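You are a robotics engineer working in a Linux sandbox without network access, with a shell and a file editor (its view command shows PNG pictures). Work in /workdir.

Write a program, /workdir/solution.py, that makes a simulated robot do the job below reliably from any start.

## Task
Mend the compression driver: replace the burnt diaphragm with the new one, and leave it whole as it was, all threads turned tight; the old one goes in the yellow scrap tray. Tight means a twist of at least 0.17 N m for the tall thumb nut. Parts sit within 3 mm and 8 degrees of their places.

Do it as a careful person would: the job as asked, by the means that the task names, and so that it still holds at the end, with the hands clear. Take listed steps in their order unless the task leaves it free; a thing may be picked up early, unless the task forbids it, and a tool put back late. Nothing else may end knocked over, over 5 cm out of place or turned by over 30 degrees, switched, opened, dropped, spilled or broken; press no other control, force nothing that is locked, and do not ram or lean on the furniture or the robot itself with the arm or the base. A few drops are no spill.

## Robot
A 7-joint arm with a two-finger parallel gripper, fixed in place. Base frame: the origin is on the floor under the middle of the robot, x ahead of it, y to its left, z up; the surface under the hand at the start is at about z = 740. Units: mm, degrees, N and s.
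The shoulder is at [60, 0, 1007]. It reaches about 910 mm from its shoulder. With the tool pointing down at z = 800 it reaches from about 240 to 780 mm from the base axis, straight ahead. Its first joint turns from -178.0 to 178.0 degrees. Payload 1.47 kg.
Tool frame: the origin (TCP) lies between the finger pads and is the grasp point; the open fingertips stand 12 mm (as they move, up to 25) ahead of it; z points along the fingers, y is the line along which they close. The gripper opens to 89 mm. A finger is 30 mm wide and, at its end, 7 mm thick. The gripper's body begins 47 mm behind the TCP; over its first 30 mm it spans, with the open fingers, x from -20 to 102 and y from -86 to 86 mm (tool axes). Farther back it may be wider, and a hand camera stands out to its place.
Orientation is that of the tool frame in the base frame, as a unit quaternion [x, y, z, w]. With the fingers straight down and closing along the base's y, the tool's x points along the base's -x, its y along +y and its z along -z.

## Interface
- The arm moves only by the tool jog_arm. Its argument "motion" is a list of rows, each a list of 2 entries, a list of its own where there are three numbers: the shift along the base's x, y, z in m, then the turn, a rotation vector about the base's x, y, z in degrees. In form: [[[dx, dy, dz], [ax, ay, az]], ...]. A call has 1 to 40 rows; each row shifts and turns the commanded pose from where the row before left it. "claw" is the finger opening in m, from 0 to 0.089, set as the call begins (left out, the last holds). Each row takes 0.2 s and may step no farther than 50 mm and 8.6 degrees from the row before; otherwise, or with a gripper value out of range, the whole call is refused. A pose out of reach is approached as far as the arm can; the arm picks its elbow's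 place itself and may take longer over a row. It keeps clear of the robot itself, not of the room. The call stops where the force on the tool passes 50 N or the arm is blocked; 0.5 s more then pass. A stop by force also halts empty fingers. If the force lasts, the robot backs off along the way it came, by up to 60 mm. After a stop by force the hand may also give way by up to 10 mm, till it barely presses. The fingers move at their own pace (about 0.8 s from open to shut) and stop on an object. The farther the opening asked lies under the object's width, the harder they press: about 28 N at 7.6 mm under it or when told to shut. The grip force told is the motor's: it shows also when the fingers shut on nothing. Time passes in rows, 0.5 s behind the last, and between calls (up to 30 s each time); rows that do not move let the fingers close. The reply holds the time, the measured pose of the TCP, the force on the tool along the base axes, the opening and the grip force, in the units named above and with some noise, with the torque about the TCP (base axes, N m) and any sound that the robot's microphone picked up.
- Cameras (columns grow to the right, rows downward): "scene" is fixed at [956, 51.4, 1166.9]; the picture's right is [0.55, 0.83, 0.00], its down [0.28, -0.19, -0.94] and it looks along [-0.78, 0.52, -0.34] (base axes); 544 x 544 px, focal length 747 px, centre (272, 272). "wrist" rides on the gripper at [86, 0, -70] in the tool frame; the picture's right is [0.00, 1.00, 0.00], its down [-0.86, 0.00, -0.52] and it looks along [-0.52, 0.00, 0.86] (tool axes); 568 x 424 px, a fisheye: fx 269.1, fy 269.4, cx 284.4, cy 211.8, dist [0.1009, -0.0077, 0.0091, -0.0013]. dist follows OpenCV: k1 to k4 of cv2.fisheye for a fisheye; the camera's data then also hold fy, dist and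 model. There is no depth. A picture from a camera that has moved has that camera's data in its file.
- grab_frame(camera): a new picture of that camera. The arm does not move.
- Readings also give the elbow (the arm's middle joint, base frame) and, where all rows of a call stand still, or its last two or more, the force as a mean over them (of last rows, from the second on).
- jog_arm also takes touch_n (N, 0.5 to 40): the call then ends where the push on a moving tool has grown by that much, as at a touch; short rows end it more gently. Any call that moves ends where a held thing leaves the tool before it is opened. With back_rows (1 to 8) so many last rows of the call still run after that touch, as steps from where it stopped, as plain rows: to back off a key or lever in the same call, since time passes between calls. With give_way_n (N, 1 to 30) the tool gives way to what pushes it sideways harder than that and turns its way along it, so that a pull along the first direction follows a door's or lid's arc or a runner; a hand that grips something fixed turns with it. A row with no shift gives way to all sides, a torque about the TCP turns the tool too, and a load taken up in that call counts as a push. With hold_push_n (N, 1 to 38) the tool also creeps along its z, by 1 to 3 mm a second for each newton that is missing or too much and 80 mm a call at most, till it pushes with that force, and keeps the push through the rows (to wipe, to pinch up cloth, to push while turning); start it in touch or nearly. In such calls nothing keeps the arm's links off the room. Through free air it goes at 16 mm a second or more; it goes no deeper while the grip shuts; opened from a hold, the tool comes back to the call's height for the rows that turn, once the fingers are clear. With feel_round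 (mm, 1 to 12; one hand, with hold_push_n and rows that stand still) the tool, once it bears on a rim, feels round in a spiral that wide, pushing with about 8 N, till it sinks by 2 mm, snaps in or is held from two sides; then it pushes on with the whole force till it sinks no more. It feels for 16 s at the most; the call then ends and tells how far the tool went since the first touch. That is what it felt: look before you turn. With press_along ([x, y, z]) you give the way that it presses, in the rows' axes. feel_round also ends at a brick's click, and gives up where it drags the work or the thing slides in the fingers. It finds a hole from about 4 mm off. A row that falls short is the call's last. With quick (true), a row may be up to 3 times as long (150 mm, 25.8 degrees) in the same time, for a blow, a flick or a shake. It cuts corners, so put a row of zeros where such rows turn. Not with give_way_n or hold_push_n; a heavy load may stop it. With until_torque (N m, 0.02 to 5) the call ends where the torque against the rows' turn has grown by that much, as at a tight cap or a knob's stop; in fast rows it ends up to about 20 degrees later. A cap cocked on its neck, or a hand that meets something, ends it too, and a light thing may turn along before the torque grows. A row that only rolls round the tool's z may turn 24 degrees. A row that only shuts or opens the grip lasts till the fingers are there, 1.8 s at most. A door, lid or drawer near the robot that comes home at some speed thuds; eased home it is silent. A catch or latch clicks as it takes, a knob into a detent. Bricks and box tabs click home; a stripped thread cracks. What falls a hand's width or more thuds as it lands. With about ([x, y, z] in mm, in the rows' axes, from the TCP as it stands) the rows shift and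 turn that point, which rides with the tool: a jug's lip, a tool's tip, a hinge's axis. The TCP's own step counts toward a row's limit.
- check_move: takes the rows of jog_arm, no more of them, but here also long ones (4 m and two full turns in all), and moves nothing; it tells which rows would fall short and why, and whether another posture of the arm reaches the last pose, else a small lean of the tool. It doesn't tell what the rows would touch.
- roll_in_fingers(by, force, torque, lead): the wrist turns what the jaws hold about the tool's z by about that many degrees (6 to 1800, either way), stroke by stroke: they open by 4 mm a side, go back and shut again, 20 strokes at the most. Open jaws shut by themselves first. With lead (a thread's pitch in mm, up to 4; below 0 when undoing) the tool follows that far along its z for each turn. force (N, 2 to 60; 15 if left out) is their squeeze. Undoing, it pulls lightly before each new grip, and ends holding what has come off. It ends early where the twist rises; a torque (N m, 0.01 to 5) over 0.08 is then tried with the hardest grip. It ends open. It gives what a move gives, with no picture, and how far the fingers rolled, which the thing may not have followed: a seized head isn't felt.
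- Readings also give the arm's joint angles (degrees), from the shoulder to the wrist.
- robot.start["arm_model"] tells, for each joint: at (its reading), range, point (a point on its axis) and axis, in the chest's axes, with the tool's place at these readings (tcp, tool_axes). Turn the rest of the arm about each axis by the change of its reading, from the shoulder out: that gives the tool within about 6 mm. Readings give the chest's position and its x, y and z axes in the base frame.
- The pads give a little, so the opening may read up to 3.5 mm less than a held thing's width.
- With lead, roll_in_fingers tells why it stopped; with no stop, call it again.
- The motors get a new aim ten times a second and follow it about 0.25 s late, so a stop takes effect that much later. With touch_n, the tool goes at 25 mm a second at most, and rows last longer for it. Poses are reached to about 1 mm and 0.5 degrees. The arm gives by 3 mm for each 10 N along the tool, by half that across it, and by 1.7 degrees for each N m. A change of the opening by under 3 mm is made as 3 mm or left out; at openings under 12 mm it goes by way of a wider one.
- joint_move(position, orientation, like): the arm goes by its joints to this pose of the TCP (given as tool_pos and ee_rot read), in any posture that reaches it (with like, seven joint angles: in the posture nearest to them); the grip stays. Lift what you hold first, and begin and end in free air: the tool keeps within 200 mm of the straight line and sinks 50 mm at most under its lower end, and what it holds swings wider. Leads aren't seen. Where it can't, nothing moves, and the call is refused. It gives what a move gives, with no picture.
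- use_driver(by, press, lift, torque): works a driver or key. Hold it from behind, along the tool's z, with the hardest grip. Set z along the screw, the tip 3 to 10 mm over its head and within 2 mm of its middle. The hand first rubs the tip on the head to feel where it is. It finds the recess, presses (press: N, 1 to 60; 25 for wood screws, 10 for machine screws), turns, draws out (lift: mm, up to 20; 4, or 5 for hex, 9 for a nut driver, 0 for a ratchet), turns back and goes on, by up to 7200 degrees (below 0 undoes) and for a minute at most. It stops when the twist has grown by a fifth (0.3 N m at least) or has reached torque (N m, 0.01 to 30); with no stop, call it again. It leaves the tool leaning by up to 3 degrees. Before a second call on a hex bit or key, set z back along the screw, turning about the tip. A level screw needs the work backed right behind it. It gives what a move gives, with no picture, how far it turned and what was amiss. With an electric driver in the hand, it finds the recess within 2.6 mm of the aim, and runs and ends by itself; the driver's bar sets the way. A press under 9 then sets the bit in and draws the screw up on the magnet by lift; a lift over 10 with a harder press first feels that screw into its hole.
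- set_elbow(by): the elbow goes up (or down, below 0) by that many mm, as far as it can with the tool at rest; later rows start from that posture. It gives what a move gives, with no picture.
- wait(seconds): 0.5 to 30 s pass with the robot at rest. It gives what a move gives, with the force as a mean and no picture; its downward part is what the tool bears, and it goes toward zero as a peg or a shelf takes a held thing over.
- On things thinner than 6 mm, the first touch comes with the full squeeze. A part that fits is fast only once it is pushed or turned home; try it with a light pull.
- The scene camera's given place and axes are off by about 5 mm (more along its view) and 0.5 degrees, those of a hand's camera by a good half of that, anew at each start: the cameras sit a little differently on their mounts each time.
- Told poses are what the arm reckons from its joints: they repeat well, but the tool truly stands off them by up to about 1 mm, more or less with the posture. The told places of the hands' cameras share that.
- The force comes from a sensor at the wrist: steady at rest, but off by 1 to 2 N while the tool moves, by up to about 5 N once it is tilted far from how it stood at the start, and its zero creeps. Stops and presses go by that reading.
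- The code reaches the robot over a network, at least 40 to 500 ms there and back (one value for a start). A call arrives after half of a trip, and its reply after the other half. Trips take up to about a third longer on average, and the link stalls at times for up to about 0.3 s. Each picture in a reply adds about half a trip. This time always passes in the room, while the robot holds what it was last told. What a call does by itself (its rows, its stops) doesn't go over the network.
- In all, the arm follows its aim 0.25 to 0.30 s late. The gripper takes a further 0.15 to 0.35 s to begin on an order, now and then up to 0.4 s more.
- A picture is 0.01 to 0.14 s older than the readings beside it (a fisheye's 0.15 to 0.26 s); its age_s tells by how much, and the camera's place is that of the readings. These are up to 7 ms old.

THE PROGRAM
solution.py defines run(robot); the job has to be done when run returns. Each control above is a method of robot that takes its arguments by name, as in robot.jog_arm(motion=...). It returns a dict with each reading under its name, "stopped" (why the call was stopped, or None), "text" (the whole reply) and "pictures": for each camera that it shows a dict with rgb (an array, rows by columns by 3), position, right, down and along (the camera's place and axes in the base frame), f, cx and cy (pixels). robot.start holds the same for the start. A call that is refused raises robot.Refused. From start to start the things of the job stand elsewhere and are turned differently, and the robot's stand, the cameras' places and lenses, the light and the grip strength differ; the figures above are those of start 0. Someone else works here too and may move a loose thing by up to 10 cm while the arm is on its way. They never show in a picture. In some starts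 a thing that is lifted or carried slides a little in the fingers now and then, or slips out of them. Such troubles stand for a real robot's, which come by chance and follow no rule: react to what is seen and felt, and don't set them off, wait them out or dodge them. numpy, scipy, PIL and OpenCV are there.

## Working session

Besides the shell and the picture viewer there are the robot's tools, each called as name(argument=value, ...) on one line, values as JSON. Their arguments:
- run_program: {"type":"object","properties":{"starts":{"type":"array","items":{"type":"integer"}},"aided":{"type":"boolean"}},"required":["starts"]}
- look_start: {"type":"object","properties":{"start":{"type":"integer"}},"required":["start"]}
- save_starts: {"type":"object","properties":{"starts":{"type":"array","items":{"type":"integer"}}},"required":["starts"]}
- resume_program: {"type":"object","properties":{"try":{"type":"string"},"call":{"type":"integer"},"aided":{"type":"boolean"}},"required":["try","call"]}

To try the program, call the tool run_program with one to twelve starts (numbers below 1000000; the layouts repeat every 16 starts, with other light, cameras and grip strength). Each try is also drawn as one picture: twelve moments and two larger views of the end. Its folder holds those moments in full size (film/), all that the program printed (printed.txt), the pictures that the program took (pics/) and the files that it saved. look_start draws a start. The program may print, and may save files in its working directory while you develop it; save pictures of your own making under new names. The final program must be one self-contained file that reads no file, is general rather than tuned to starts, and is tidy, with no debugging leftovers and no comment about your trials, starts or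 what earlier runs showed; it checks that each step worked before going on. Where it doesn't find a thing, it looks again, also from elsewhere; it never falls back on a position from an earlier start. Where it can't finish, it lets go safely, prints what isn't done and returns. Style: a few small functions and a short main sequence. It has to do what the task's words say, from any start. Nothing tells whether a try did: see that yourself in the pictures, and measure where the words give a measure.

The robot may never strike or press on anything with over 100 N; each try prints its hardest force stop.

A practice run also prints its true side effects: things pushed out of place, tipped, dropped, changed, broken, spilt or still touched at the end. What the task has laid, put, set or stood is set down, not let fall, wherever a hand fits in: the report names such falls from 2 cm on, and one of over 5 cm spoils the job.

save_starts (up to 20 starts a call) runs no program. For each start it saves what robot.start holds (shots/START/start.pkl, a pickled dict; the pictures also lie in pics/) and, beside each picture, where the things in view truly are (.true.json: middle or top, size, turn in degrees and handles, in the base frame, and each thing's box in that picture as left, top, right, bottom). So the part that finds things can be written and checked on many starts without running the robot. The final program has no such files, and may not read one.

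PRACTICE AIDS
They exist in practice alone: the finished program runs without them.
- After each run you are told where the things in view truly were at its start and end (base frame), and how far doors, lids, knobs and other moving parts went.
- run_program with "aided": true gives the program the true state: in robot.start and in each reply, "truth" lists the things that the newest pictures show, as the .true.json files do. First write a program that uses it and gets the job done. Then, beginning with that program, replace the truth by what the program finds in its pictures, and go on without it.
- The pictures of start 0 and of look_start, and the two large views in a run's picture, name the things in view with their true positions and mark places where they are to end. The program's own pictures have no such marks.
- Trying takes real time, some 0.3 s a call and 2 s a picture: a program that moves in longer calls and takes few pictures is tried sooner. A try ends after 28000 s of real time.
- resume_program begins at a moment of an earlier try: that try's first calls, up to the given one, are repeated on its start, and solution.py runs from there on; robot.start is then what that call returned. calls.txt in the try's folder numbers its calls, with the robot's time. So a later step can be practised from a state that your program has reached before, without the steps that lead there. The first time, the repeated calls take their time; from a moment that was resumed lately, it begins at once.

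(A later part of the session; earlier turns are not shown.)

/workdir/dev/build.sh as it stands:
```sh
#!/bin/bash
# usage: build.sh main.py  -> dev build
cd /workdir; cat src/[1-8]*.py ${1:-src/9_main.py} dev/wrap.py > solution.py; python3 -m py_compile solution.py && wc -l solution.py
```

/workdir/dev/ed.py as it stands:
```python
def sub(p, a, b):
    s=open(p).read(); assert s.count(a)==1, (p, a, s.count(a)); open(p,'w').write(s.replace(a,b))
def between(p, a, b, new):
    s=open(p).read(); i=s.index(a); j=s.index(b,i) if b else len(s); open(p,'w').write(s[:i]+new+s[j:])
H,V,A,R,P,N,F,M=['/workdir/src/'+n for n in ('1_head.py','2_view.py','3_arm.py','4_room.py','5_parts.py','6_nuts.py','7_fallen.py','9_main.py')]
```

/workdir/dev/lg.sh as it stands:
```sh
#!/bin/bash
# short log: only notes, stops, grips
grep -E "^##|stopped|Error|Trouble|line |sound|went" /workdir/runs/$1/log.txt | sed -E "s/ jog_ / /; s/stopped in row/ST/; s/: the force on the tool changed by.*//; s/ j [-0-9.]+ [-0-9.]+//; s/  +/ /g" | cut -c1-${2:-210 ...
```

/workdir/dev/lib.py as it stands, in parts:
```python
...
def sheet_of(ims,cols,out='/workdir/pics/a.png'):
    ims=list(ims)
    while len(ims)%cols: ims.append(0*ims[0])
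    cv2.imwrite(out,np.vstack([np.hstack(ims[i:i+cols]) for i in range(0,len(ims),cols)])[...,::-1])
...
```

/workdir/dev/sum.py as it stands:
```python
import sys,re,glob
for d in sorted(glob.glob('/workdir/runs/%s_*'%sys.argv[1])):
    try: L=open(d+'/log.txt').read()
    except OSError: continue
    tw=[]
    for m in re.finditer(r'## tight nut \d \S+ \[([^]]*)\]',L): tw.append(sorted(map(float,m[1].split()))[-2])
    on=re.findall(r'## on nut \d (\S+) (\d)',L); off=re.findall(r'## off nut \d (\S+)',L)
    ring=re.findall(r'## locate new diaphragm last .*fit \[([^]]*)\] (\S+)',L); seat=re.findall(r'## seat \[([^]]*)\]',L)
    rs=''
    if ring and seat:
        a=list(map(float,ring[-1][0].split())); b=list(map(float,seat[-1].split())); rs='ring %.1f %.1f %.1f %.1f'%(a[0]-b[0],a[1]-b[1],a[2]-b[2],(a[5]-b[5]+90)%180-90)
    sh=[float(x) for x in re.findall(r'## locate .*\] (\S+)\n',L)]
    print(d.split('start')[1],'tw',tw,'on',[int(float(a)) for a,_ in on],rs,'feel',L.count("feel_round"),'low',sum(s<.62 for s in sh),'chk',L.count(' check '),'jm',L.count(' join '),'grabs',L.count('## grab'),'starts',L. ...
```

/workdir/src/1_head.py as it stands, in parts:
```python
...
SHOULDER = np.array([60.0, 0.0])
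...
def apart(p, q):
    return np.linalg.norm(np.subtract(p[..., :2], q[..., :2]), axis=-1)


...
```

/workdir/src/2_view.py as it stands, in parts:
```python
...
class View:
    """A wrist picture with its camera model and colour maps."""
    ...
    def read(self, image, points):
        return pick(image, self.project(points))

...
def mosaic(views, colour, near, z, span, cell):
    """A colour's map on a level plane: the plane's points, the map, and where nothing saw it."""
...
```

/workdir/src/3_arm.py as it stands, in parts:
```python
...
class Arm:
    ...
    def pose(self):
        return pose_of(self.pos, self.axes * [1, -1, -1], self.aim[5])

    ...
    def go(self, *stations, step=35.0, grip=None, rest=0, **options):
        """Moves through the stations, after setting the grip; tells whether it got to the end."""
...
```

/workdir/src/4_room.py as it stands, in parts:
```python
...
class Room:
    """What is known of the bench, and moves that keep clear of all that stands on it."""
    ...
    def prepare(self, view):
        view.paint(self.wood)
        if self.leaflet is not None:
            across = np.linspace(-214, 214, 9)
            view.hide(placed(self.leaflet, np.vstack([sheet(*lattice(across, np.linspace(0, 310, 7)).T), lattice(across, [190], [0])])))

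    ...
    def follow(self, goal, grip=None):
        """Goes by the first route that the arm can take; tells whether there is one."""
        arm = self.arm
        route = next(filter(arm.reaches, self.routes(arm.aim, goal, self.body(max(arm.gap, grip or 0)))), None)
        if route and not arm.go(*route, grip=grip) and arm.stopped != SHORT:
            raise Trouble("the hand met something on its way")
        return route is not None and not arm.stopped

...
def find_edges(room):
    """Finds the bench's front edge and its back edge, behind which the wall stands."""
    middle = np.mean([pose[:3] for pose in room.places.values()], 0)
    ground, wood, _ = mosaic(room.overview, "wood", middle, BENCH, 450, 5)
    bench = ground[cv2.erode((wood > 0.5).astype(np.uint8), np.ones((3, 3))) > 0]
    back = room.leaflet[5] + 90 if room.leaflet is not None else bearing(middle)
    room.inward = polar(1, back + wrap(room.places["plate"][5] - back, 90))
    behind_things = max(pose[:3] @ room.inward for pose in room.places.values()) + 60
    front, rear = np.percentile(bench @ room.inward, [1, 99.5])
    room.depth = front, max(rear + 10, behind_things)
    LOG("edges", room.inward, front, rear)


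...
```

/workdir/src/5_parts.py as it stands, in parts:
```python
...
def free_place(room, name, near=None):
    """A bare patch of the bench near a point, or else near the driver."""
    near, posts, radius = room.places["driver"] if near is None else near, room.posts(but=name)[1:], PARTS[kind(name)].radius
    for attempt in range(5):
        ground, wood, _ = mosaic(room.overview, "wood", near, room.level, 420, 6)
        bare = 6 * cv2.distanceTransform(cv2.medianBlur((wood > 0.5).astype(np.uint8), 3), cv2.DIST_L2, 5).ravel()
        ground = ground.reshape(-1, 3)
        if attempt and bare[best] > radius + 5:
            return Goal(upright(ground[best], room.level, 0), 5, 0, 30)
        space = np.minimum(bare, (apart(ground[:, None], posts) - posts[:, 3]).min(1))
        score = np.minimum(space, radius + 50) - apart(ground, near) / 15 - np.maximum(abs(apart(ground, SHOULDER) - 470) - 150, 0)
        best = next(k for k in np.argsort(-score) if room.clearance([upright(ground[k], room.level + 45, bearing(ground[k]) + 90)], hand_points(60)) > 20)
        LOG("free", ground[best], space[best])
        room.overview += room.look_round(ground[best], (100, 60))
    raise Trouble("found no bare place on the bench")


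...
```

View /workdir/pics/a.png

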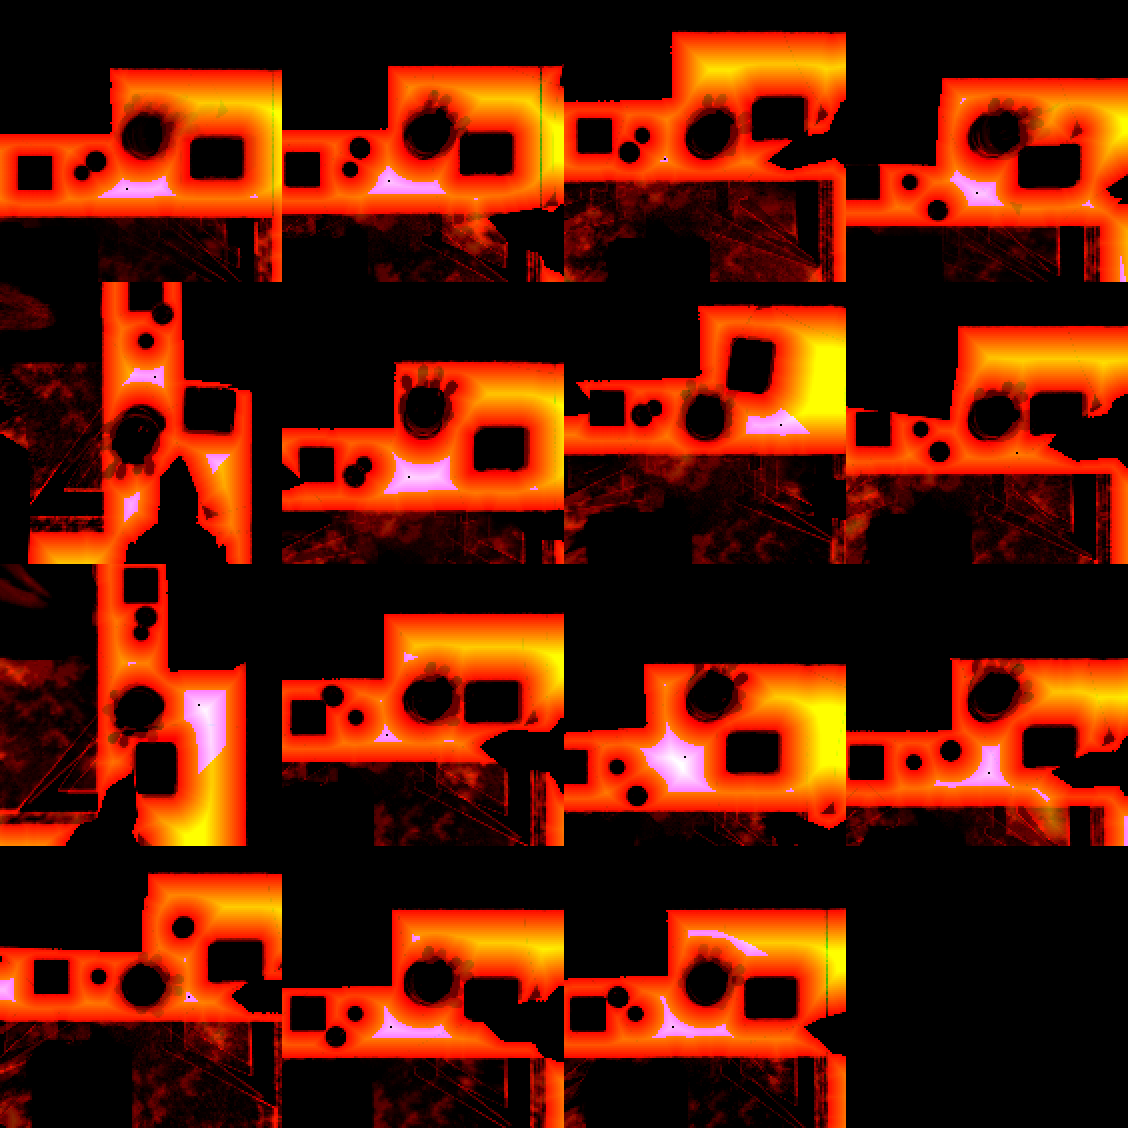

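```bash
cd /workdir && cat > /tmp/e2.py <<'EOF'
exec(open('/workdir/dev/ed.py').read())
sub(P, "if attempt and bare[best] > radius + 5:", "if attempt and bare[best] > radius + 8 - 3 * attempt:")
sub(P, "        score = np.minimum(space, radius + 50) - apart(ground, near) / 15 - np.maximum(abs(apart(ground, SHOULDER) - 470) - 150, 0)\n",
"""        score = np.minimum(space, radius + 50) - 5 * np.maximum(radius + 5 - space, 0) - apart(ground, near) / 15
        score -= np.maximum(abs(apart(ground, SHOULDER) - 470) - 150, 0)
""")
sub(R, """    behind_things = max(pose[:3] @ room.inward for pose in room.places.values()) + 60
    front, rear = np.percentile(bench @ room.inward, [1, 99.5])
    room.depth = front, max(rear + 10, behind_things)
    LOG("edges", room.inward, front, rear)
""", """    things = [pose[:3] @ room.inward for pose in room.places.values()]
    counts, depths = np.histogram(bench @ room.inward, middle @ room.inward + np.arange(-450, 451, 10))
    front, rear = depths[np.argmax(counts > 0.5 * counts.max())] - 5, np.percentile(bench @ room.inward, 99.5) + 10
    room.depth = min(front, min(things) - 30), max(rear, max(things) + 60)
    LOG("edges", room.inward, front, rear)
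""")
EOF
python3 /tmp/e2.py; cat > /tmp/t2.py <<'EOF'
exec(open('/workdir/dev/lib.py').read())
class A: gap=70; width=None
def load(d,n):
    room=Room(A()); dd=pickle.load(open(d+'/room%02d.pkl'%n,'rb')); dd['overview']=pickle.load(open(d+'/room03.pkl','rb'))['overview']
    vars(room).update(dd); room.overview=[View(*a,room.mount) for a in room.overview]
    for v in room.overview: room.prepare(v)
    return room
def LOG(*a): pass
ims=[]
for d in sys.argv[1:]:
    try: room=load(d,3)
    except Exception as e: continue
    old=room.depth; find_edges(room); near=room.places['driver']
    print(d[5:],np.round(old),np.round(room.depth), round(min(p[:3]@room.inward for p in room.places.values())))
    ground, wood, _ = mosaic(room.overview, "wood", near, room.level, 420, 6)
    dep=ground@room.inward
    im=np.dstack([wood*255, 255*((abs(dep-room.depth[0])<4)|(abs(dep-room.depth[1])<4)), 0*wood]).astype(np.uint8)
    ims.append(cv2.resize(np.ascontiguousarray(im.transpose(1,0,2)[::-1]),None,fx=1.3,fy=1.3,interpolation=cv2.INTER_NEAREST))
sheet_of(ims,6)
EOF
python3 /tmp/t2.py runs/029_start* runs/028_start* runs/022_start*
```

```text
029_start123 [ 98. 693.] [247. 697.] 382
029_start128 [ 81. 741.] [301. 746.] 431
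029_start129 [ 96. 842.] [397. 847.] 473
029_start130 [ 42. 697.] [252. 697.] 300
029_start131 [ 33. 646.] [197. 651.] 277
029_start132 [185. 835.] [400. 845.] 498
029_start133 [220. 840.] [400. 845.] 455
029_start134 [ 77. 794.] [348. 794.] 416
028_start120 [-93. 642.] [202. 647.] 293
028_start121 [ 89. 746.] [301. 745.] 426
028_start122 [ 89. 693.] [253. 698.] 297
028_start124 [139. 743.] [293. 743.] 431
028_start125 [179. 746.] [296. 746.] 356
028_start126 [ 26. 696.] [246. 696.] 313
028_start127 [ 83. 703.] [245. 694.] 382
022_start112 [112. 741.] [301. 746.] 431
022_start113 [142. 847.] [397. 843.] 472
022_start114 [ 37. 702.] [253. 698.] 297
022_start115 [-69. 641.] [196. 646.] 277
022_start116 [181. 840.] [400. 845.] 498
022_start117 [118. 842.] [400. 847.] 455
022_start118 [102. 797.] [347. 797.] 414
022_start119 [121. 746.] [301. 746.] 376
```

View /workdir/pics/a.png

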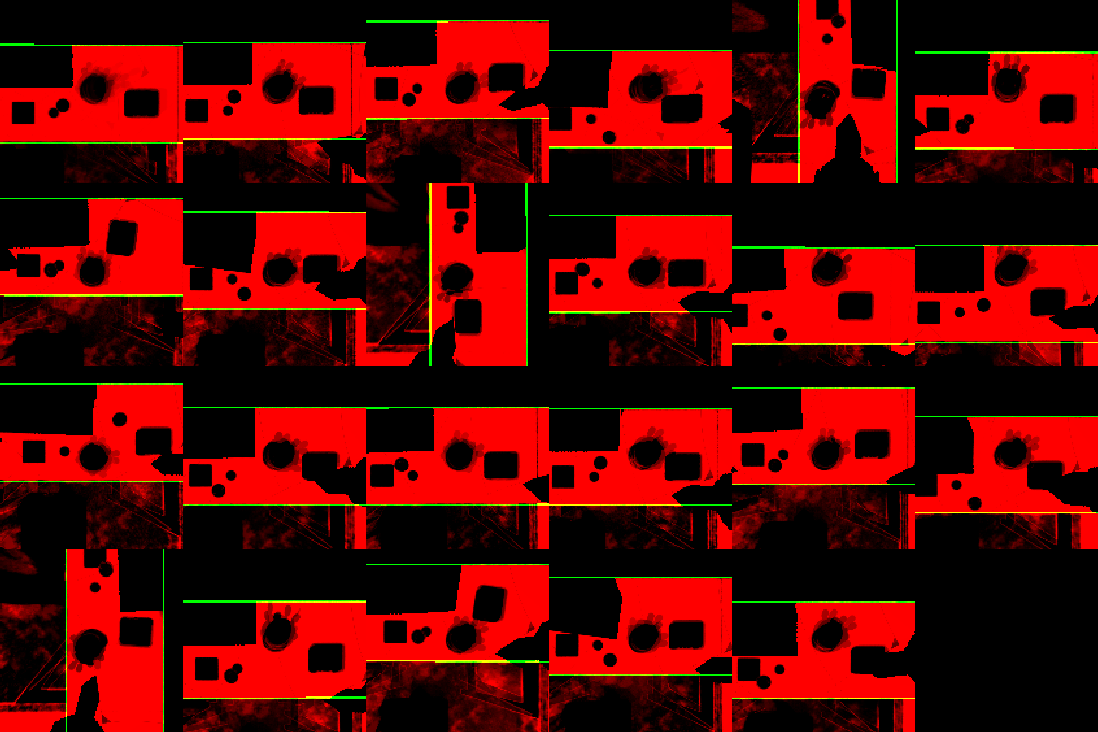

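```bash
cd /workdir && cat > /tmp/e3.py <<'EOF'
exec(open('/workdir/dev/ed.py').read())
sub(R, """        if route and not arm.go(*route""", """        LOG("route", self.held, np.array(route)[:, 2].max() - self.level, (np.array(route)[:, :3] @ self.inward).min() - self.depth[0]) if route and self.load() else None
        if route and not arm.go(*route""")
EOF
python3 /tmp/e3.py; dev/build.sh
```

```text
1438 solution.py
```

run_program(starts=[150,135,136,137,138,139,140,141,142,143])

```text
start 150: the program ran to its end; ended at 1740 s after 873 calls; force stops 0; side effects: none; picture: runs/030_start150/film.png
truly, at the start (base frame, mm): compression driver middle [212.0, 504.0, 773.0], turned 14.0 degrees; new diaphragm middle [70.0, 416.0, 748.0], turned -148.0 degrees; driver cover middle [212.0, 504.0, 809.0], turned 14.0 degrees; tall thumb nut middle [188.0, 464.0, 819.0], turned 14.0 degrees; tall thumb nut middle [252.0, 480.0, 819.0], turned 14.0 degrees; tall thumb nut middle [236.0, 544.0, 819.0], turned 14.0 degrees; tall thumb nut middle [172.0, 528.0, 819.0], turned 14.0 degrees; yellow scrap tray top [405.0, 522.0, 744.0], turned 0.0 degrees; leaflet middle [-100.0, 634.0, 873.0], turned -8.0 degrees
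truly, at the end (base frame, mm): compression driver middle [209.0, 503.0, 773.0], turned 16.0 degrees; driver cover middle [210.0, 503.0, 809.0], turned 17.0 degrees; tall thumb nut middle [187.0, 462.0, 819.0], turned 172.0 degrees; tall thumb nut middle [250.0, 480.0, 819.0], turned 131.0 degrees; tall thumb nut middle [232.0, 544.0, 819.0], turned -179.0 degrees; tall thumb nut middle [168.0, 525.0, 819.0], turned 100.0 degrees; burnt diaphragm middle [401.0, 524.0, 752.0], turned 1.0 degrees; yellow scrap tray top [405.0, 522.0, 744.0], turned 0.0 degrees; scrap tray middle [405.0, 522.0, 754.0], turned 0.0 degrees; leaflet middle [-100.0, 634.0, 873.0], turned -8.0 degrees
truly, parts that move: electric cross screwdriver shaft turns from 0 (shut) to 360 (open) degrees: -0 at the start, -0 to -0 on the way, -0 at the end; way bar (green end pushed in: it drives in; red: o slides from -5 (shut) to 5 (open) mm: 5 at the start, 5 to 5 on the way, 5 at the end
the nut slipped from the fingers
the nut slipped from the fingers
the cover slipped from the fingers
the driver is mended

start 135: the program ran to its end; ended at 1841 s after 847 calls; force stops 0; side effects: none; picture: runs/030_start135/film.png
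truly, at the start (base frame, mm): compression driver middle [220.0, 564.0, 773.0], turned -18.0 degrees; new diaphragm middle [-55.0, 374.0, 753.0], turned 0.0 degrees; driver cover middle [220.0, 564.0, 809.0], turned -18.0 degrees; tall thumb nut middle [178.0, 543.0, 819.0], turned -18.0 degrees; tall thumb nut middle [241.0, 522.0, 819.0], turned -18.0 degrees; tall thumb nut middle [261.0, 585.0, 819.0], turned -18.0 degrees; tall thumb nut middle [199.0, 606.0, 819.0], turned -18.0 degrees; yellow scrap tray top [405.0, 472.0, 744.0], turned 0.0 degrees; scrap tray middle [405.0, 472.0, 754.0], turned 0.0 degrees; leaflet middle [-119.0, 590.0, 873.0], turned 0.0 degrees
truly, at the end (base frame, mm): compression driver middle [219.0, 564.0, 773.0], turned -19.0 degrees; driver cover middle [219.0, 564.0, 809.0], turned -19.0 degrees; tall thumb nut middle [177.0, 543.0, 819.0], turned -4.0 degrees; tall thumb nut middle [240.0, 522.0, 819.0], turned -159.0 degrees; tall thumb nut middle [261.0, 584.0, 819.0], turned 58.0 degrees; tall thumb nut middle [198.0, 605.0, 819.0], turned -20.0 degrees; burnt diaphragm middle [409.0, 476.0, 752.0], turned 65.0 degrees; yellow scrap tray top [405.0, 472.0, 744.0], turned 0.0 degrees; scrap tray middle [405.0, 472.0, 754.0], turned 0.0 degrees; leaflet middle [-119.0, 590.0, 873.0], turned 0.0 degrees
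truly, parts that move: electric cross screwdriver shaft turns from 0 (shut) to 360 (open) degrees: -0 at the start, -0 to -0 on the way, -0 at the end; way bar (green end pushed in: it drives in; red: o slides from -5 (shut) to 5 (open) mm: 5 at the start, 5 to 5 on the way, 5 at the end
the nut slipped from the fingers
the driver is mended

start 136: the program ran to its end; ended at 1685 s after 792 calls; force stops 0; side effects: none; picture: runs/030_start136/film.png
truly, at the start (base frame, mm): compression driver middle [330.0, -279.0, 773.0], turned -80.0 degrees; new diaphragm middle [347.0, -19.0, 754.0], turned 133.0 degrees; driver cover middle [330.0, -279.0, 809.0], turned -80.0 degrees; tall thumb nut middle [292.0, -252.0, 819.0], turned -80.0 degrees; tall thumb nut middle [303.0, -317.0, 819.0], turned -80.0 degrees; tall thumb nut middle [368.0, -306.0, 819.0], turned -80.0 degrees; tall thumb nut middle [357.0, -241.0, 819.0], turned -80.0 degrees; yellow scrap tray top [372.0, -455.0, 744.0], turned -90.0 degrees; leaflet middle [508.0, 37.0, 873.0], turned -89.0 degrees
truly, at the end (base frame, mm): compression driver middle [330.0, -279.0, 773.0], turned -81.0 degrees; driver cover middle [330.0, -279.0, 809.0], turned -82.0 degrees; tall thumb nut middle [292.0, -252.0, 819.0], turned 23.0 degrees; tall thumb nut middle [302.0, -317.0, 819.0], turned 26.0 degrees; tall thumb nut middle [368.0, -307.0, 819.0], turned 29.0 degrees; tall thumb nut middle [357.0, -241.0, 819.0], turned 34.0 degrees; burnt diaphragm middle [375.0, -450.0, 752.0], turned -116.0 degrees; yellow scrap tray top [372.0, -455.0, 744.0], turned -90.0 degrees; scrap tray middle [372.0, -455.0, 754.0], turned -90.0 degrees; leaflet middle [508.0, 37.0,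 873.0], turned -89.0 degrees
the driver is mended

start 137: the program ran to its end; ended at 1785 s after 855 calls; force stops 0; side effects: none; picture: runs/030_start137/film.png
truly, at the start (base frame, mm): compression driver middle [316.0, 471.0, 773.0], turned -30.0 degrees; new diaphragm middle [49.0, 494.0, 752.0], turned -133.0 degrees; driver cover middle [316.0, 471.0, 809.0], turned -30.0 degrees; tall thumb nut middle [271.0, 459.0, 819.0], turned -30.0 degrees; tall thumb nut middle [328.0, 426.0, 819.0], turned -30.0 degrees; tall thumb nut middle [361.0, 483.0, 819.0], turned -30.0 degrees; tall thumb nut middle [304.0, 516.0, 819.0], turned -30.0 degrees; yellow scrap tray top [505.0, 472.0, 744.0], turned 0.0 degrees; scrap tray middle [505.0, 472.0, 754.0], turned 0.0 degrees
truly, at the end (base frame, mm): compression driver middle [316.0, 471.0, 773.0], turned -30.0 degrees; driver cover middle [317.0, 471.0, 809.0], turned -30.0 degrees; tall thumb nut middle [271.0, 459.0, 819.0], turned 78.0 degrees; tall thumb nut middle [328.0, 426.0, 819.0], turned 78.0 degrees; tall thumb nut middle [362.0, 483.0, 819.0], turned 139.0 degrees; tall thumb nut middle [304.0, 516.0, 819.0], turned 123.0 degrees; burnt diaphragm middle [500.0, 476.0, 752.0], turned -35.0 degrees; yellow scrap tray top [505.0, 472.0, 744.0], turned 0.0 degrees; scrap tray middle [505.0, 472.0, 754.0], turned 0.0 degrees; leaflet middle [-15.0, 643.0, 873.0], turned 0.0 degrees
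truly, parts that move: electric cross screwdriver shaft turns from 0 (shut) to 360 (open) degrees: -0 at the start, -0 to -0 on the way, -0 at the end; way bar (green end pushed in: it drives in; red: o slides from -5 (shut) to 5 (open) mm: 5 at the start, 5 to 5 on the way, 5 at the end
the nut slipped from the fingers
the nut slipped from the fingers
the driver is mended

start 138: the program ran to its end; ended at 2136 s after 915 calls; force stops 0; side effects: none; picture: runs/030_start138/film.png
truly, at the start (base frame, mm): compression driver middle [376.0, 569.0, 773.0], turned -11.0 degrees; new diaphragm middle [174.0, 297.0, 748.0], turned -142.0 degrees; driver cover middle [376.0, 569.0, 809.0], turned -11.0 degrees; tall thumb nut middle [337.0, 544.0, 819.0], turned -11.0 degrees; tall thumb nut middle [402.0, 531.0, 819.0], turned -11.0 degrees; tall thumb nut middle [415.0, 595.0, 819.0], turned -11.0 degrees; tall thumb nut middle [350.0, 608.0, 819.0], turned -11.0 degrees; yellow scrap tray top [505.0, 422.0, 744.0], turned 0.0 degrees; scrap tray middle [505.0, 422.0, 754.0], turned 0.0 degrees
truly, at the end (base frame, mm): compression driver middle [375.0, 570.0, 773.0], turned -12.0 degrees; driver cover middle [376.0, 569.0, 809.0], turned -12.0 degrees; tall thumb nut middle [336.0, 544.0, 819.0], turned 99.0 degrees; tall thumb nut middle [401.0, 530.0, 819.0], turned -151.0 degrees; tall thumb nut middle [414.0, 595.0, 819.0], turned -35.0 degrees; tall thumb nut middle [350.0, 609.0, 819.0], turned 93.0 degrees; burnt diaphragm middle [501.0, 424.0, 752.0], turned -114.0 degrees; yellow scrap tray top [505.0, 422.0, 744.0], turned 0.0 degrees; scrap tray middle [505.0, 422.0, 754.0], turned 0.0 degrees; leaflet middle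 [-20.0, 582.0, 873.0], turned 4.0 degrees
the cover slipped from the fingers
the driver is mended

start 139: the program ran to its end; ended at 1785 s after 814 calls; force stops 0; side effects: none; picture: runs/030_start139/film.png
truly, at the start (base frame, mm): compression driver middle [293.0, 479.0, 773.0], turned -20.0 degrees; new diaphragm middle [157.0, 416.0, 748.0], turned -92.0 degrees; driver cover middle [293.0, 479.0, 809.0], turned -20.0 degrees; tall thumb nut middle [251.0, 459.0, 819.0], turned -20.0 degrees; tall thumb nut middle [313.0, 436.0, 819.0], turned -20.0 degrees; tall thumb nut middle [336.0, 498.0, 819.0], turned -20.0 degrees; tall thumb nut middle [274.0, 521.0, 819.0], turned -20.0 degrees; yellow scrap tray top [505.0, 422.0, 744.0], turned 0.0 degrees; leaflet middle [-12.0, 595.0, 873.0], turned 1.0 degrees; electric cross screwdriver middle [-367.0, 299.0, 899.0], turned 0.0 degrees; electric cross screwdriver shaft middle [-367.0, 300.0, 795.0], turned to -0.0 degrees (shut 0.0, open 360.0)
truly, at the end (base frame, mm): compression driver middle [292.0, 478.0, 773.0], turned -19.0 degrees; driver cover middle [292.0, 478.0, 809.0], turned -19.0 degrees; tall thumb nut middle [250.0, 457.0, 819.0], turned 84.0 degrees; tall thumb nut middle [313.0, 436.0, 819.0], turned -165.0 degrees; tall thumb nut middle [334.0, 498.0, 819.0], turned 96.0 degrees; tall thumb nut middle [271.0, 519.0, 819.0], turned 41.0 degrees; burnt diaphragm middle [509.0, 426.0, 752.0], turned 64.0 degrees; yellow scrap tray top [505.0, 422.0, 744.0], turned 0.0 degrees; leaflet middle [-12.0, 595.0, 873.0], turned 1.0 degrees; scrap tray middle [505.0, 422.0, 754.0], turned 0.0 degrees
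truly, parts that move: electric cross screwdriver shaft turns from 0 (shut) to 360 (open) degrees: -0 at the start, -0 to -0 on the way, -0 at the end; way bar (green end pushed in: it drives in; red: o slides from -5 (shut) to 5 (open) mm: 5 at the start, 5 to 5 on the way, 5 at the end
the driver is mended

start 140: the program ran to its end; ended at 1816 s after 879 calls; force stops 0; side effects: none; picture: runs/030_start140/film.png
truly, at the start (base frame, mm): compression driver middle [233.0, 605.0, 773.0], turned 18.0 degrees; new diaphragm middle [124.0, 466.0, 748.0], turned -180.0 degrees; driver cover middle [233.0, 605.0, 809.0], turned 18.0 degrees; tall thumb nut middle [212.0, 563.0, 819.0], turned 18.0 degrees; tall thumb nut middle [275.0, 583.0, 819.0], turned 18.0 degrees; tall thumb nut middle [254.0, 646.0, 819.0], turned 18.0 degrees; tall thumb nut middle [192.0, 626.0, 819.0], turned 18.0 degrees; yellow scrap tray top [405.0, 472.0, 744.0], turned 0.0 degrees; scrap tray middle [405.0, 472.0, 754.0], turned 0.0 degrees; brass thumb nut middle [725.0, 310.0, 747.0], turned -180.0 degrees; nylon clamp washer middle [725.0, 385.0, 744.0], turned -180.0 degrees; small copper coil middle [725.0, 470.0, 750.0], turned -180.0 degrees
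truly, at the end (base frame, mm): compression driver middle [233.0, 604.0, 773.0], turned 18.0 degrees; driver cover middle [233.0, 604.0, 809.0], turned 18.0 degrees; tall thumb nut middle [212.0, 563.0, 819.0], turned 82.0 degrees; tall thumb nut middle [274.0, 583.0, 819.0], turned -123.0 degrees; tall thumb nut middle [254.0, 646.0, 819.0], turned 77.0 degrees; tall thumb nut middle [191.0, 625.0, 819.0], turned 109.0 degrees; burnt diaphragm middle [400.0, 474.0, 752.0], turned -25.0 degrees; yellow scrap tray top [405.0, 472.0, 744.0], turned 0.0 degrees; leaflet middle [-86.0, 622.0, 873.0], turned 0.0 degrees; scrap tray middle [405.0, 472.0, 754.0], turned 0.0 degrees
truly, parts that move: way bar (green end pushed in: it drives in; red: o slides from -5 (shut) to 5 (open) mm: 5 at the start, 5 to 5 on the way, 5 at the end; electric cross screwdriver shaft turns from 0 (shut) to 360 (open) degrees: -0 at the start, -0 to -0 on the way, -0 at the end
the driver is mended

start 141: the program ran to its end; ended at 1858 s after 804 calls; force stops 0; side effects: none; picture: runs/030_start141/film.png
truly, at the start (base frame, mm): compression driver middle [191.0, 402.0, 773.0], turned 47.0 degrees; new diaphragm middle [314.0, 578.0, 748.0], turned -3.0 degrees; driver cover middle [191.0, 402.0, 809.0], turned 47.0 degrees; tall thumb nut middle [193.0, 355.0, 819.0], turned 47.0 degrees; tall thumb nut middle [238.0, 404.0, 819.0], turned 47.0 degrees; tall thumb nut middle [190.0, 449.0, 819.0], turned 47.0 degrees; tall thumb nut middle [145.0, 400.0, 819.0], turned 47.0 degrees; yellow scrap tray top [455.0, 472.0, 744.0], turned 0.0 degrees; scrap tray middle [455.0, 472.0, 754.0], turned 0.0 degrees
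truly, at the end (base frame, mm): compression driver middle [191.0, 402.0, 773.0], turned 46.0 degrees; driver cover middle [192.0, 402.0, 809.0], turned 46.0 degrees; tall thumb nut middle [193.0, 355.0, 819.0], turned 156.0 degrees; tall thumb nut middle [238.0, 403.0, 819.0], turned 155.0 degrees; tall thumb nut middle [190.0, 448.0, 819.0], turned 154.0 degrees; tall thumb nut middle [145.0, 400.0, 819.0], turned 159.0 degrees; burnt diaphragm middle [450.0, 475.0, 752.0], turned 60.0 degrees; yellow scrap tray top [455.0, 472.0, 744.0], turned 0.0 degrees; leaflet middle [-19.0, 609.0, 873.0], turned -2.0 degrees; scrap tray middle [455.0, 472.0, 754.0], turned 0.0 degrees
truly, parts that move: electric cross screwdriver shaft turns from 0 (shut) to 360 (open) degrees: -0 at the start, -0 to -0 on the way, -0 at the end; way bar (green end pushed in: it drives in; red: o slides from -5 (shut) to 5 (open) mm: 5 at the start, 5 to 5 on the way, 5 at the end
the driver is mended

start 142: the program ran to its end; ended at 2016 s after 846 calls; force stops 0; side effects: none; picture: runs/030_start142/film.png
truly, at the start (base frame, mm): compression driver middle [318.0, 463.0, 773.0], turned -22.0 degrees; new diaphragm middle [58.0, 314.0, 748.0], turned 34.0 degrees; driver cover middle [318.0, 463.0, 809.0], turned -22.0 degrees; tall thumb nut middle [275.0, 444.0, 819.0], turned -22.0 degrees; tall thumb nut middle [336.0, 420.0, 819.0], turned -22.0 degrees; tall thumb nut middle [360.0, 481.0, 819.0], turned -22.0 degrees; tall thumb nut middle [299.0, 506.0, 819.0], turned -22.0 degrees; yellow scrap tray top [505.0, 422.0, 744.0], turned 0.0 degrees
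truly, at the end (base frame, mm): compression driver middle [317.0, 462.0, 773.0], turned -21.0 degrees; driver cover middle [317.0, 462.0, 809.0], turned -20.0 degrees; tall thumb nut middle [275.0, 443.0, 819.0], turned 123.0 degrees; tall thumb nut middle [336.0, 419.0, 819.0], turned -161.0 degrees; tall thumb nut middle [360.0, 481.0, 819.0], turned 85.0 degrees; tall thumb nut middle [299.0, 505.0, 819.0], turned 84.0 degrees; burnt diaphragm middle [501.0, 426.0, 752.0], turned -24.0 degrees; yellow scrap tray top [505.0, 422.0, 744.0], turned 0.0 degrees; scrap tray middle [505.0, 422.0, 754.0], turned 0.0 degrees; leaflet middle [8.0, 557.0, 873.0], turned 1.0 degrees
truly, parts that move: way bar (green end pushed in: it drives in; red: o slides from -5 (shut) to 5 (open) mm: 5 at the start, 5 to 5 on the way, 5 at the end; electric cross screwdriver shaft turns from 0 (shut) to 360 (open) degrees: -0 at the start, -0 to -0 on the way, -0 at the end
the driver is mended

start 143: the program ran to its end; ended at 1955 s after 1212 calls; force stops 0; side effects: none; picture: runs/030_start143/film.png
truly, at the start (base frame, mm): compression driver middle [222.0, 462.0, 773.0], turned 53.0 degrees; new diaphragm middle [-36.0, 431.0, 748.0], turned -22.0 degrees; driver cover middle [222.0, 462.0, 809.0], turned 53.0 degrees; tall thumb nut middle [228.0, 416.0, 819.0], turned 53.0 degrees; tall thumb nut middle [268.0, 468.0, 819.0], turned 53.0 degrees; tall thumb nut middle [215.0, 508.0, 819.0], turned 53.0 degrees; tall thumb nut middle [175.0, 455.0, 819.0], turned 53.0 degrees; yellow scrap tray top [405.0, 422.0, 744.0], turned 0.0 degrees; leaflet middle [-101.0, 588.0, 873.0], turned 1.0 degrees; scrap tray middle [405.0, 422.0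, 754.0], turned 0.0 degrees
truly, at the end (base frame, mm): compression driver middle [222.0, 461.0, 773.0], turned 53.0 degrees; driver cover middle [222.0, 461.0, 809.0], turned 53.0 degrees; tall thumb nut middle [228.0, 415.0, 819.0], turned 160.0 degrees; tall thumb nut middle [268.0, 468.0, 819.0], turned -86.0 degrees; tall thumb nut middle [215.0, 507.0, 819.0], turned 165.0 degrees; tall thumb nut middle [175.0, 455.0, 819.0], turned 167.0 degrees; burnt diaphragm middle [402.0, 426.0, 752.0], turned 0.0 degrees; yellow scrap tray top [405.0, 422.0, 744.0], turned 0.0 degrees; scrap tray middle [405.0, 422.0, 754.0], turned 0.0 degrees; leaflet middle [-101.0, 588.0, 873.0], turned 1.0 degrees
truly, parts that move: way bar (green end pushed in: it drives in; red: o slides from -5 (shut) to 5 (open) mm: 5 at the start, 5 to 5 on the way, 5 at the end; electric cross screwdriver shaft turns from 0 (shut) to 360 (open) degrees: -0 at the start, -0 to -0 on the way, -0 at the end
the driver is mended
```

```bash
cd /workdir; python3 dev/sum.py 030; for d in runs/030_*; do echo -n "${d#*start}: "; grep "## route" $d/log.txt | awk '{printf "%s%d/%d ", substr($3,1,1), $(NF-1), $NF}'; echo; done; dev/lg.sh 030_start150 170 | grep -v route | sed -n '1,200p' | grep -n -E -A14 "left the tool|went" | head -120
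```

```text
135 tw [0.24, 0.25, 0.26, 0.28] on [2113, 2127, 2118, 2115] ring -0.3 -0.3 0.2 0.1 feel 0 low 1 chk 0 jm 0 grabs 9 starts 4 snd 0
136 tw [0.24, 0.25, 0.27, 0.28] on [2116, 2121, 2114, 2111] ring -0.3 0.2 0.3 -1.1 feel 0 low 0 chk 0 jm 0 grabs 8 starts 4 snd 0
137 tw [0.24, 0.27, 0.24, 0.24] on [2114, 2128, 2117, 2122] ring 0.3 0.0 0.4 0.2 feel 0 low 2 chk 0 jm 0 grabs 10 starts 4 snd 0
138 tw [0.25, 0.28, 0.27, 0.25] on [2116, 2119, 2122, 2117] ring -0.5 0.2 0.4 -0.0 feel 1 low 1 chk 0 jm 0 grabs 9 starts 4 snd 0
139 tw [0.25, 0.25, 0.26, 0.3] on [2121, 2121, 2118, 2123] ring -0.3 0.0 0.3 -1.0 feel 1 low 0 chk 0 jm 0 grabs 8 starts 4 snd 0
140 tw [0.24, 0.26, 0.29, 0.26] on [2121, 2119, 2120, 2122] ring -0.3 0.2 -0.0 0.8 feel 0 low 0 chk 0 jm 0 grabs 8 starts 4 snd 0
141 tw [0.3, 0.27, 0.26, 0.28] on [2116, 2116, 2121, 2108] ring 0.2 -0.3 0.0 0.0 feel 0 low 0 chk 0 jm 0 grabs 8 starts 4 snd 0
142 tw [0.25, 0.24, 0.24, 0.26] on [2129, 2117, 2120, 2114] ring 0.1 -0.3 -0.0 -0.3 feel 0 low 4 chk 0 jm 0 grabs 8 starts 4 snd 0
143 tw [0.28, 0.25, 0.25, 0.26] on [2131, 2120, 2125, 2127] ring -0.0 -0.3 -0.2 0.5 feel 0 low 2 chk 396 jm 0 grabs 8 starts 4 snd 0
150 tw [0.25, 0.32, 0.28, 0.32] on [2118, 2121, 2114, 2122] ring -0.1 -0.4 0.4 0.4 feel 0 low 5 chk 0 jm 0 grabs 11 starts 4 snd 0
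135: n140/100 n140/105 n154/155 n140/155 c127/108 b102/175 n170/74 c129/109 n140/125 n139/119 n153/154 n140/100 n141/99 
136: n140/155 n140/90 n140/158 n154/101 c127/128 b103/128 n103/129 c130/129 n153/101 n138/158 n139/90 n139/155 
137: n140/101 n140/101 n140/156 n154/156 c127/79 b103/169 n103/169 c130/79 n153/156 n153/163 n140/156 n139/177 n138/100 n140/101 
138: n140/102 n140/102 n154/152 n154/157 c127/161 b102/173 n102/44 c130/161 c129/182 c128/317 n140/152 n154/151 n139/101 n139/102 
139: n140/100 n140/100 n154/150 n154/155 c127/84 b102/168 n101/161 c130/83 n154/153 n154/149 n139/101 n139/99 
140: n140/96 n140/101 n140/151 n154/151 c127/97 b102/170 n101/157 c128/97 n153/151 n139/151 n138/96 n140/97 
141: n140/106 n140/60 n140/153 n154/108 c128/78 b102/107 n101/102 c129/78 n154/109 n140/153 n140/61 n140/105 
142: n140/102 n140/107 n154/157 n154/162 c127/96 b102/179 n102/68 c130/96 n154/163 n154/158 n140/109 n140/103 
143: n140/109 n140/109 n140/164 n154/164 c127/96 b102/178 n102/185 c130/94 n154/164 n140/164 n138/110 n138/110 
150: n168/100 n167/100 n140/105 n90/105 n154/102 n154/115 c127/65 b102/154 n102/67 c129/66 c127/65 n154/117 n153/102 n140/105 n167/100 
14:73 112.2 [-325.3, -72.3, -42.5] -30 -> [173.9, 526.9, 876.8] 148.9 F [0.1, -0.1, 0.2] M [0.01, 0.02, 0.0] g 12.5 0.0 ST 1: the held thing left the tool; the commanded pos
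15-## locate nut 1 last [168.29 530.4 811.1 ] fit [169.93 528.44 805.48 -7.83 -4.71 0. ] 0.19
16-## locate nut 1 last [168.29 530.4 811.1 ] fit [169.62 526.04 798.7 0. 0. -0. ] 0.79
17-## off nut 1 2296.0 axis [170.33 526.3 858.3 ] seen [169.62 526.04 798.7 0. 0. -0. ] stud [172.61 527.36 740.3 ]
18-## hold nut 1 [ -0. -0. -55. 0. 0. 0.] -> [ -0.29 0.31 -57.3 -0.16 0.76 0. ] 0.72
19-## square [ -0.12 0.51 -57.56 -0. 0. 0. ] 0.66
20-130 255.9 [0.0, 0.0, -22.0] 0 {'touch_n': 3.0} -> [-151.6, 455.0, 806.4] 99.5 F [0.3, -0.2, 0.6] M [0.02, 0.02, 0.0] g 24.8 27.9 ST 10
21-## approach nut 1 [0.31 0.4 0.34]
22-## locate nut 1 last [-152.1 454.96 748.84] fit [-152.92 454.98 748.25 -0. 0. 99.49] 0.8
23-## ===== take off nut 2 275.6
24-## locate nut 2 last [188.52 463.33 798.3 ] fit [187.2 462.42 798.49 0. -0. -0. ] 0.73
25-## off nut 2 2304.0 axis [186.89 461.53 858.3 ] seen [187.2 462.42 798.49 0. -0. -0. ] stud [188.52 463.33 740.3 ]
26:176 377.4 [-284.2, -7.4, -47.3] -109 -> [-66.6, 454.8, 825.1] 120.7 F [0.5, 0.0, 0.1] M [0.0, 0.06, 0.0] g 12.5 0.1 ST 20: the held thing left the tool; the commanded pos
27-## locate nut 2 last [-66.5 454.75 752.8 ] fit [-69.77 451.59 756.13 0. 0. 120.67] 0.11
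28-## locate nut 2 last [-66.5 454.75 752.8 ] fit [-25.32 455.01 740.26 -0. 0. 120.67] 0.75
29-## grab nut 2 [-25.32 455.01 795.26 -0. 0. 100.62] 1.35
30-## hold nut 2 [ -0.48 0.11 -55.84 0. 0. 19.87] -> [ -0.82 0.28 -55.71 -0.28 0.2 19.87] 0.76
31-## square [ -0.67 0.47 -55.7 -0. 0. 19.87] 0.75
32-213 434.7 [0.0, 0.0, -22.0] 0 {'touch_n': 3.0} -> [-96.9, 455.1, 804.1] 105.3 F [0.4, 0.2, 0.7] M [-0.06, 0.05, 0.0] g 24.8 27.7 ST 11
33-## approach nut 2 [ 0.2 0.16 -0.1 ]
34-## locate nut 2 last [-97.19 454.48 748.4 ] fit [-97.01 454.32 748.47 -0. 0. 125.14] 0.79
35-## ===== take off nut 4 453.6
36-## locate nut 4 last [236.63 543.27 798.3 ] fit [233.02 543.66 798.56 0. -0. 0. ] 0.8
37-## off nut 4 2304.0 axis [233.2 543.21 858.3 ] seen [233.02 543.66 798.56 0. -0. 0. ] stud [236.63 543.27 740.3 ]
38-## hold nut 4 [ -0. -0. -55. 0. 0. 0.] -> [ 0.11 -0.06 -55.01 0. -0.04 0. ] 0.35
39-## square [ 0.12 -0.12 -54.98 0. -0. -0. ] 0.35
40-264 567.8 [0.0, 0.0, -22.0] 0 {'touch_n': 3.0} -> [-152.8, 509.6, 803.8] -134.8 F [0.4, 0.3, 0.2] M [-0.06, 0.06, 0.0] g 24.8 28.0 ST 10
--
86:525 997.5 [-100.0, 88.8, 60.5] 15 -> [283.0, 437.4, 867.9] 68.2 F [0.3, 0.3, -0.8] M [-0.03, 0.06, 0.0] g 23.8 0.0 ST 5: the held thing left the tool; the commanded pose 
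87-## locate cover last [283.99 437.94 797.3 ] fit [ 285.07 438.63 795.83 5.65 4.2 -278.7 ] 0.14
88-## locate cover last [283.99 437.94 797.3 ] fit [ 308.6 413.95 740.31 -0. -0. -265.95] 0.77
89-## grab cover [308.6 413.95 788.91 -0. -0. 64.01] 1.35
90-## hold cover [ -0.37 0.04 -46.79 -0.19 0.12 -329.96] -> [ -0.12 -0.12 -46.39 -0.18 0.35 -330.53] 0.72
91-## square [ -0.05 -0.12 -46.37 -0. 0. -330.54] 0.69
92-565 1059.0 [0.0, 0.0, -27.0] 0 {'touch_n': 3.0} -> [210.9, 503.2, 837.1] 76.1 F [0.2, -0.4, 0.2] M [-0.14, 0.12, -0.01] g 35.6 27.9 ST 13
93-## approach cover [0.54 0.33 0.43]
94-## locate cover last [210.87 503.14 790.73] fit [ 210.84 503.33 790.44 -0. -0. -254.02] 0.74
95-## ===== screw on nut 3 1079.4
96-## locate nut 3 last [-97.58 509.2 748.92] fit [-97.63 509.29 748.5 -0. 0. 250.05] 0.7
97-## grab nut 3 [-97.63 509.29 803.5 -0. 0. 252.2 ] 1.29
98-## hold nut 3 [ 0.76 -0.22 -54.5 0.07 0.09 -1.65] -> [ 0.75 -0.09 -54.83 -0.22 -0.28 -1.65] 0.89
99-## square [ 0.45 0.06 -54.95 -0. -0. -1.65] 0.91
100-604 1122.9 [0.0, 0.0, -14.0] 0 {'touch_n': 3.0} -> [251.5, 480.5, 857.9] -148.2 F [0.4, 0.2, -0.2] M [-0.04, 0.09, 0.01] g 24.4 27.8 ST 6
```

```bash
cd /workdir; python3 -m black --version; python3 -m yapf --version; python3 -m pyflakes --version; python3 -m pycodestyle --version; python3 --version
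```

```text
Python 3.13.15
python3.13: No module named black
python3.13: No module named yapf
python3.13: No module named pyflakes
python3.13: No module named pycodestyle
```

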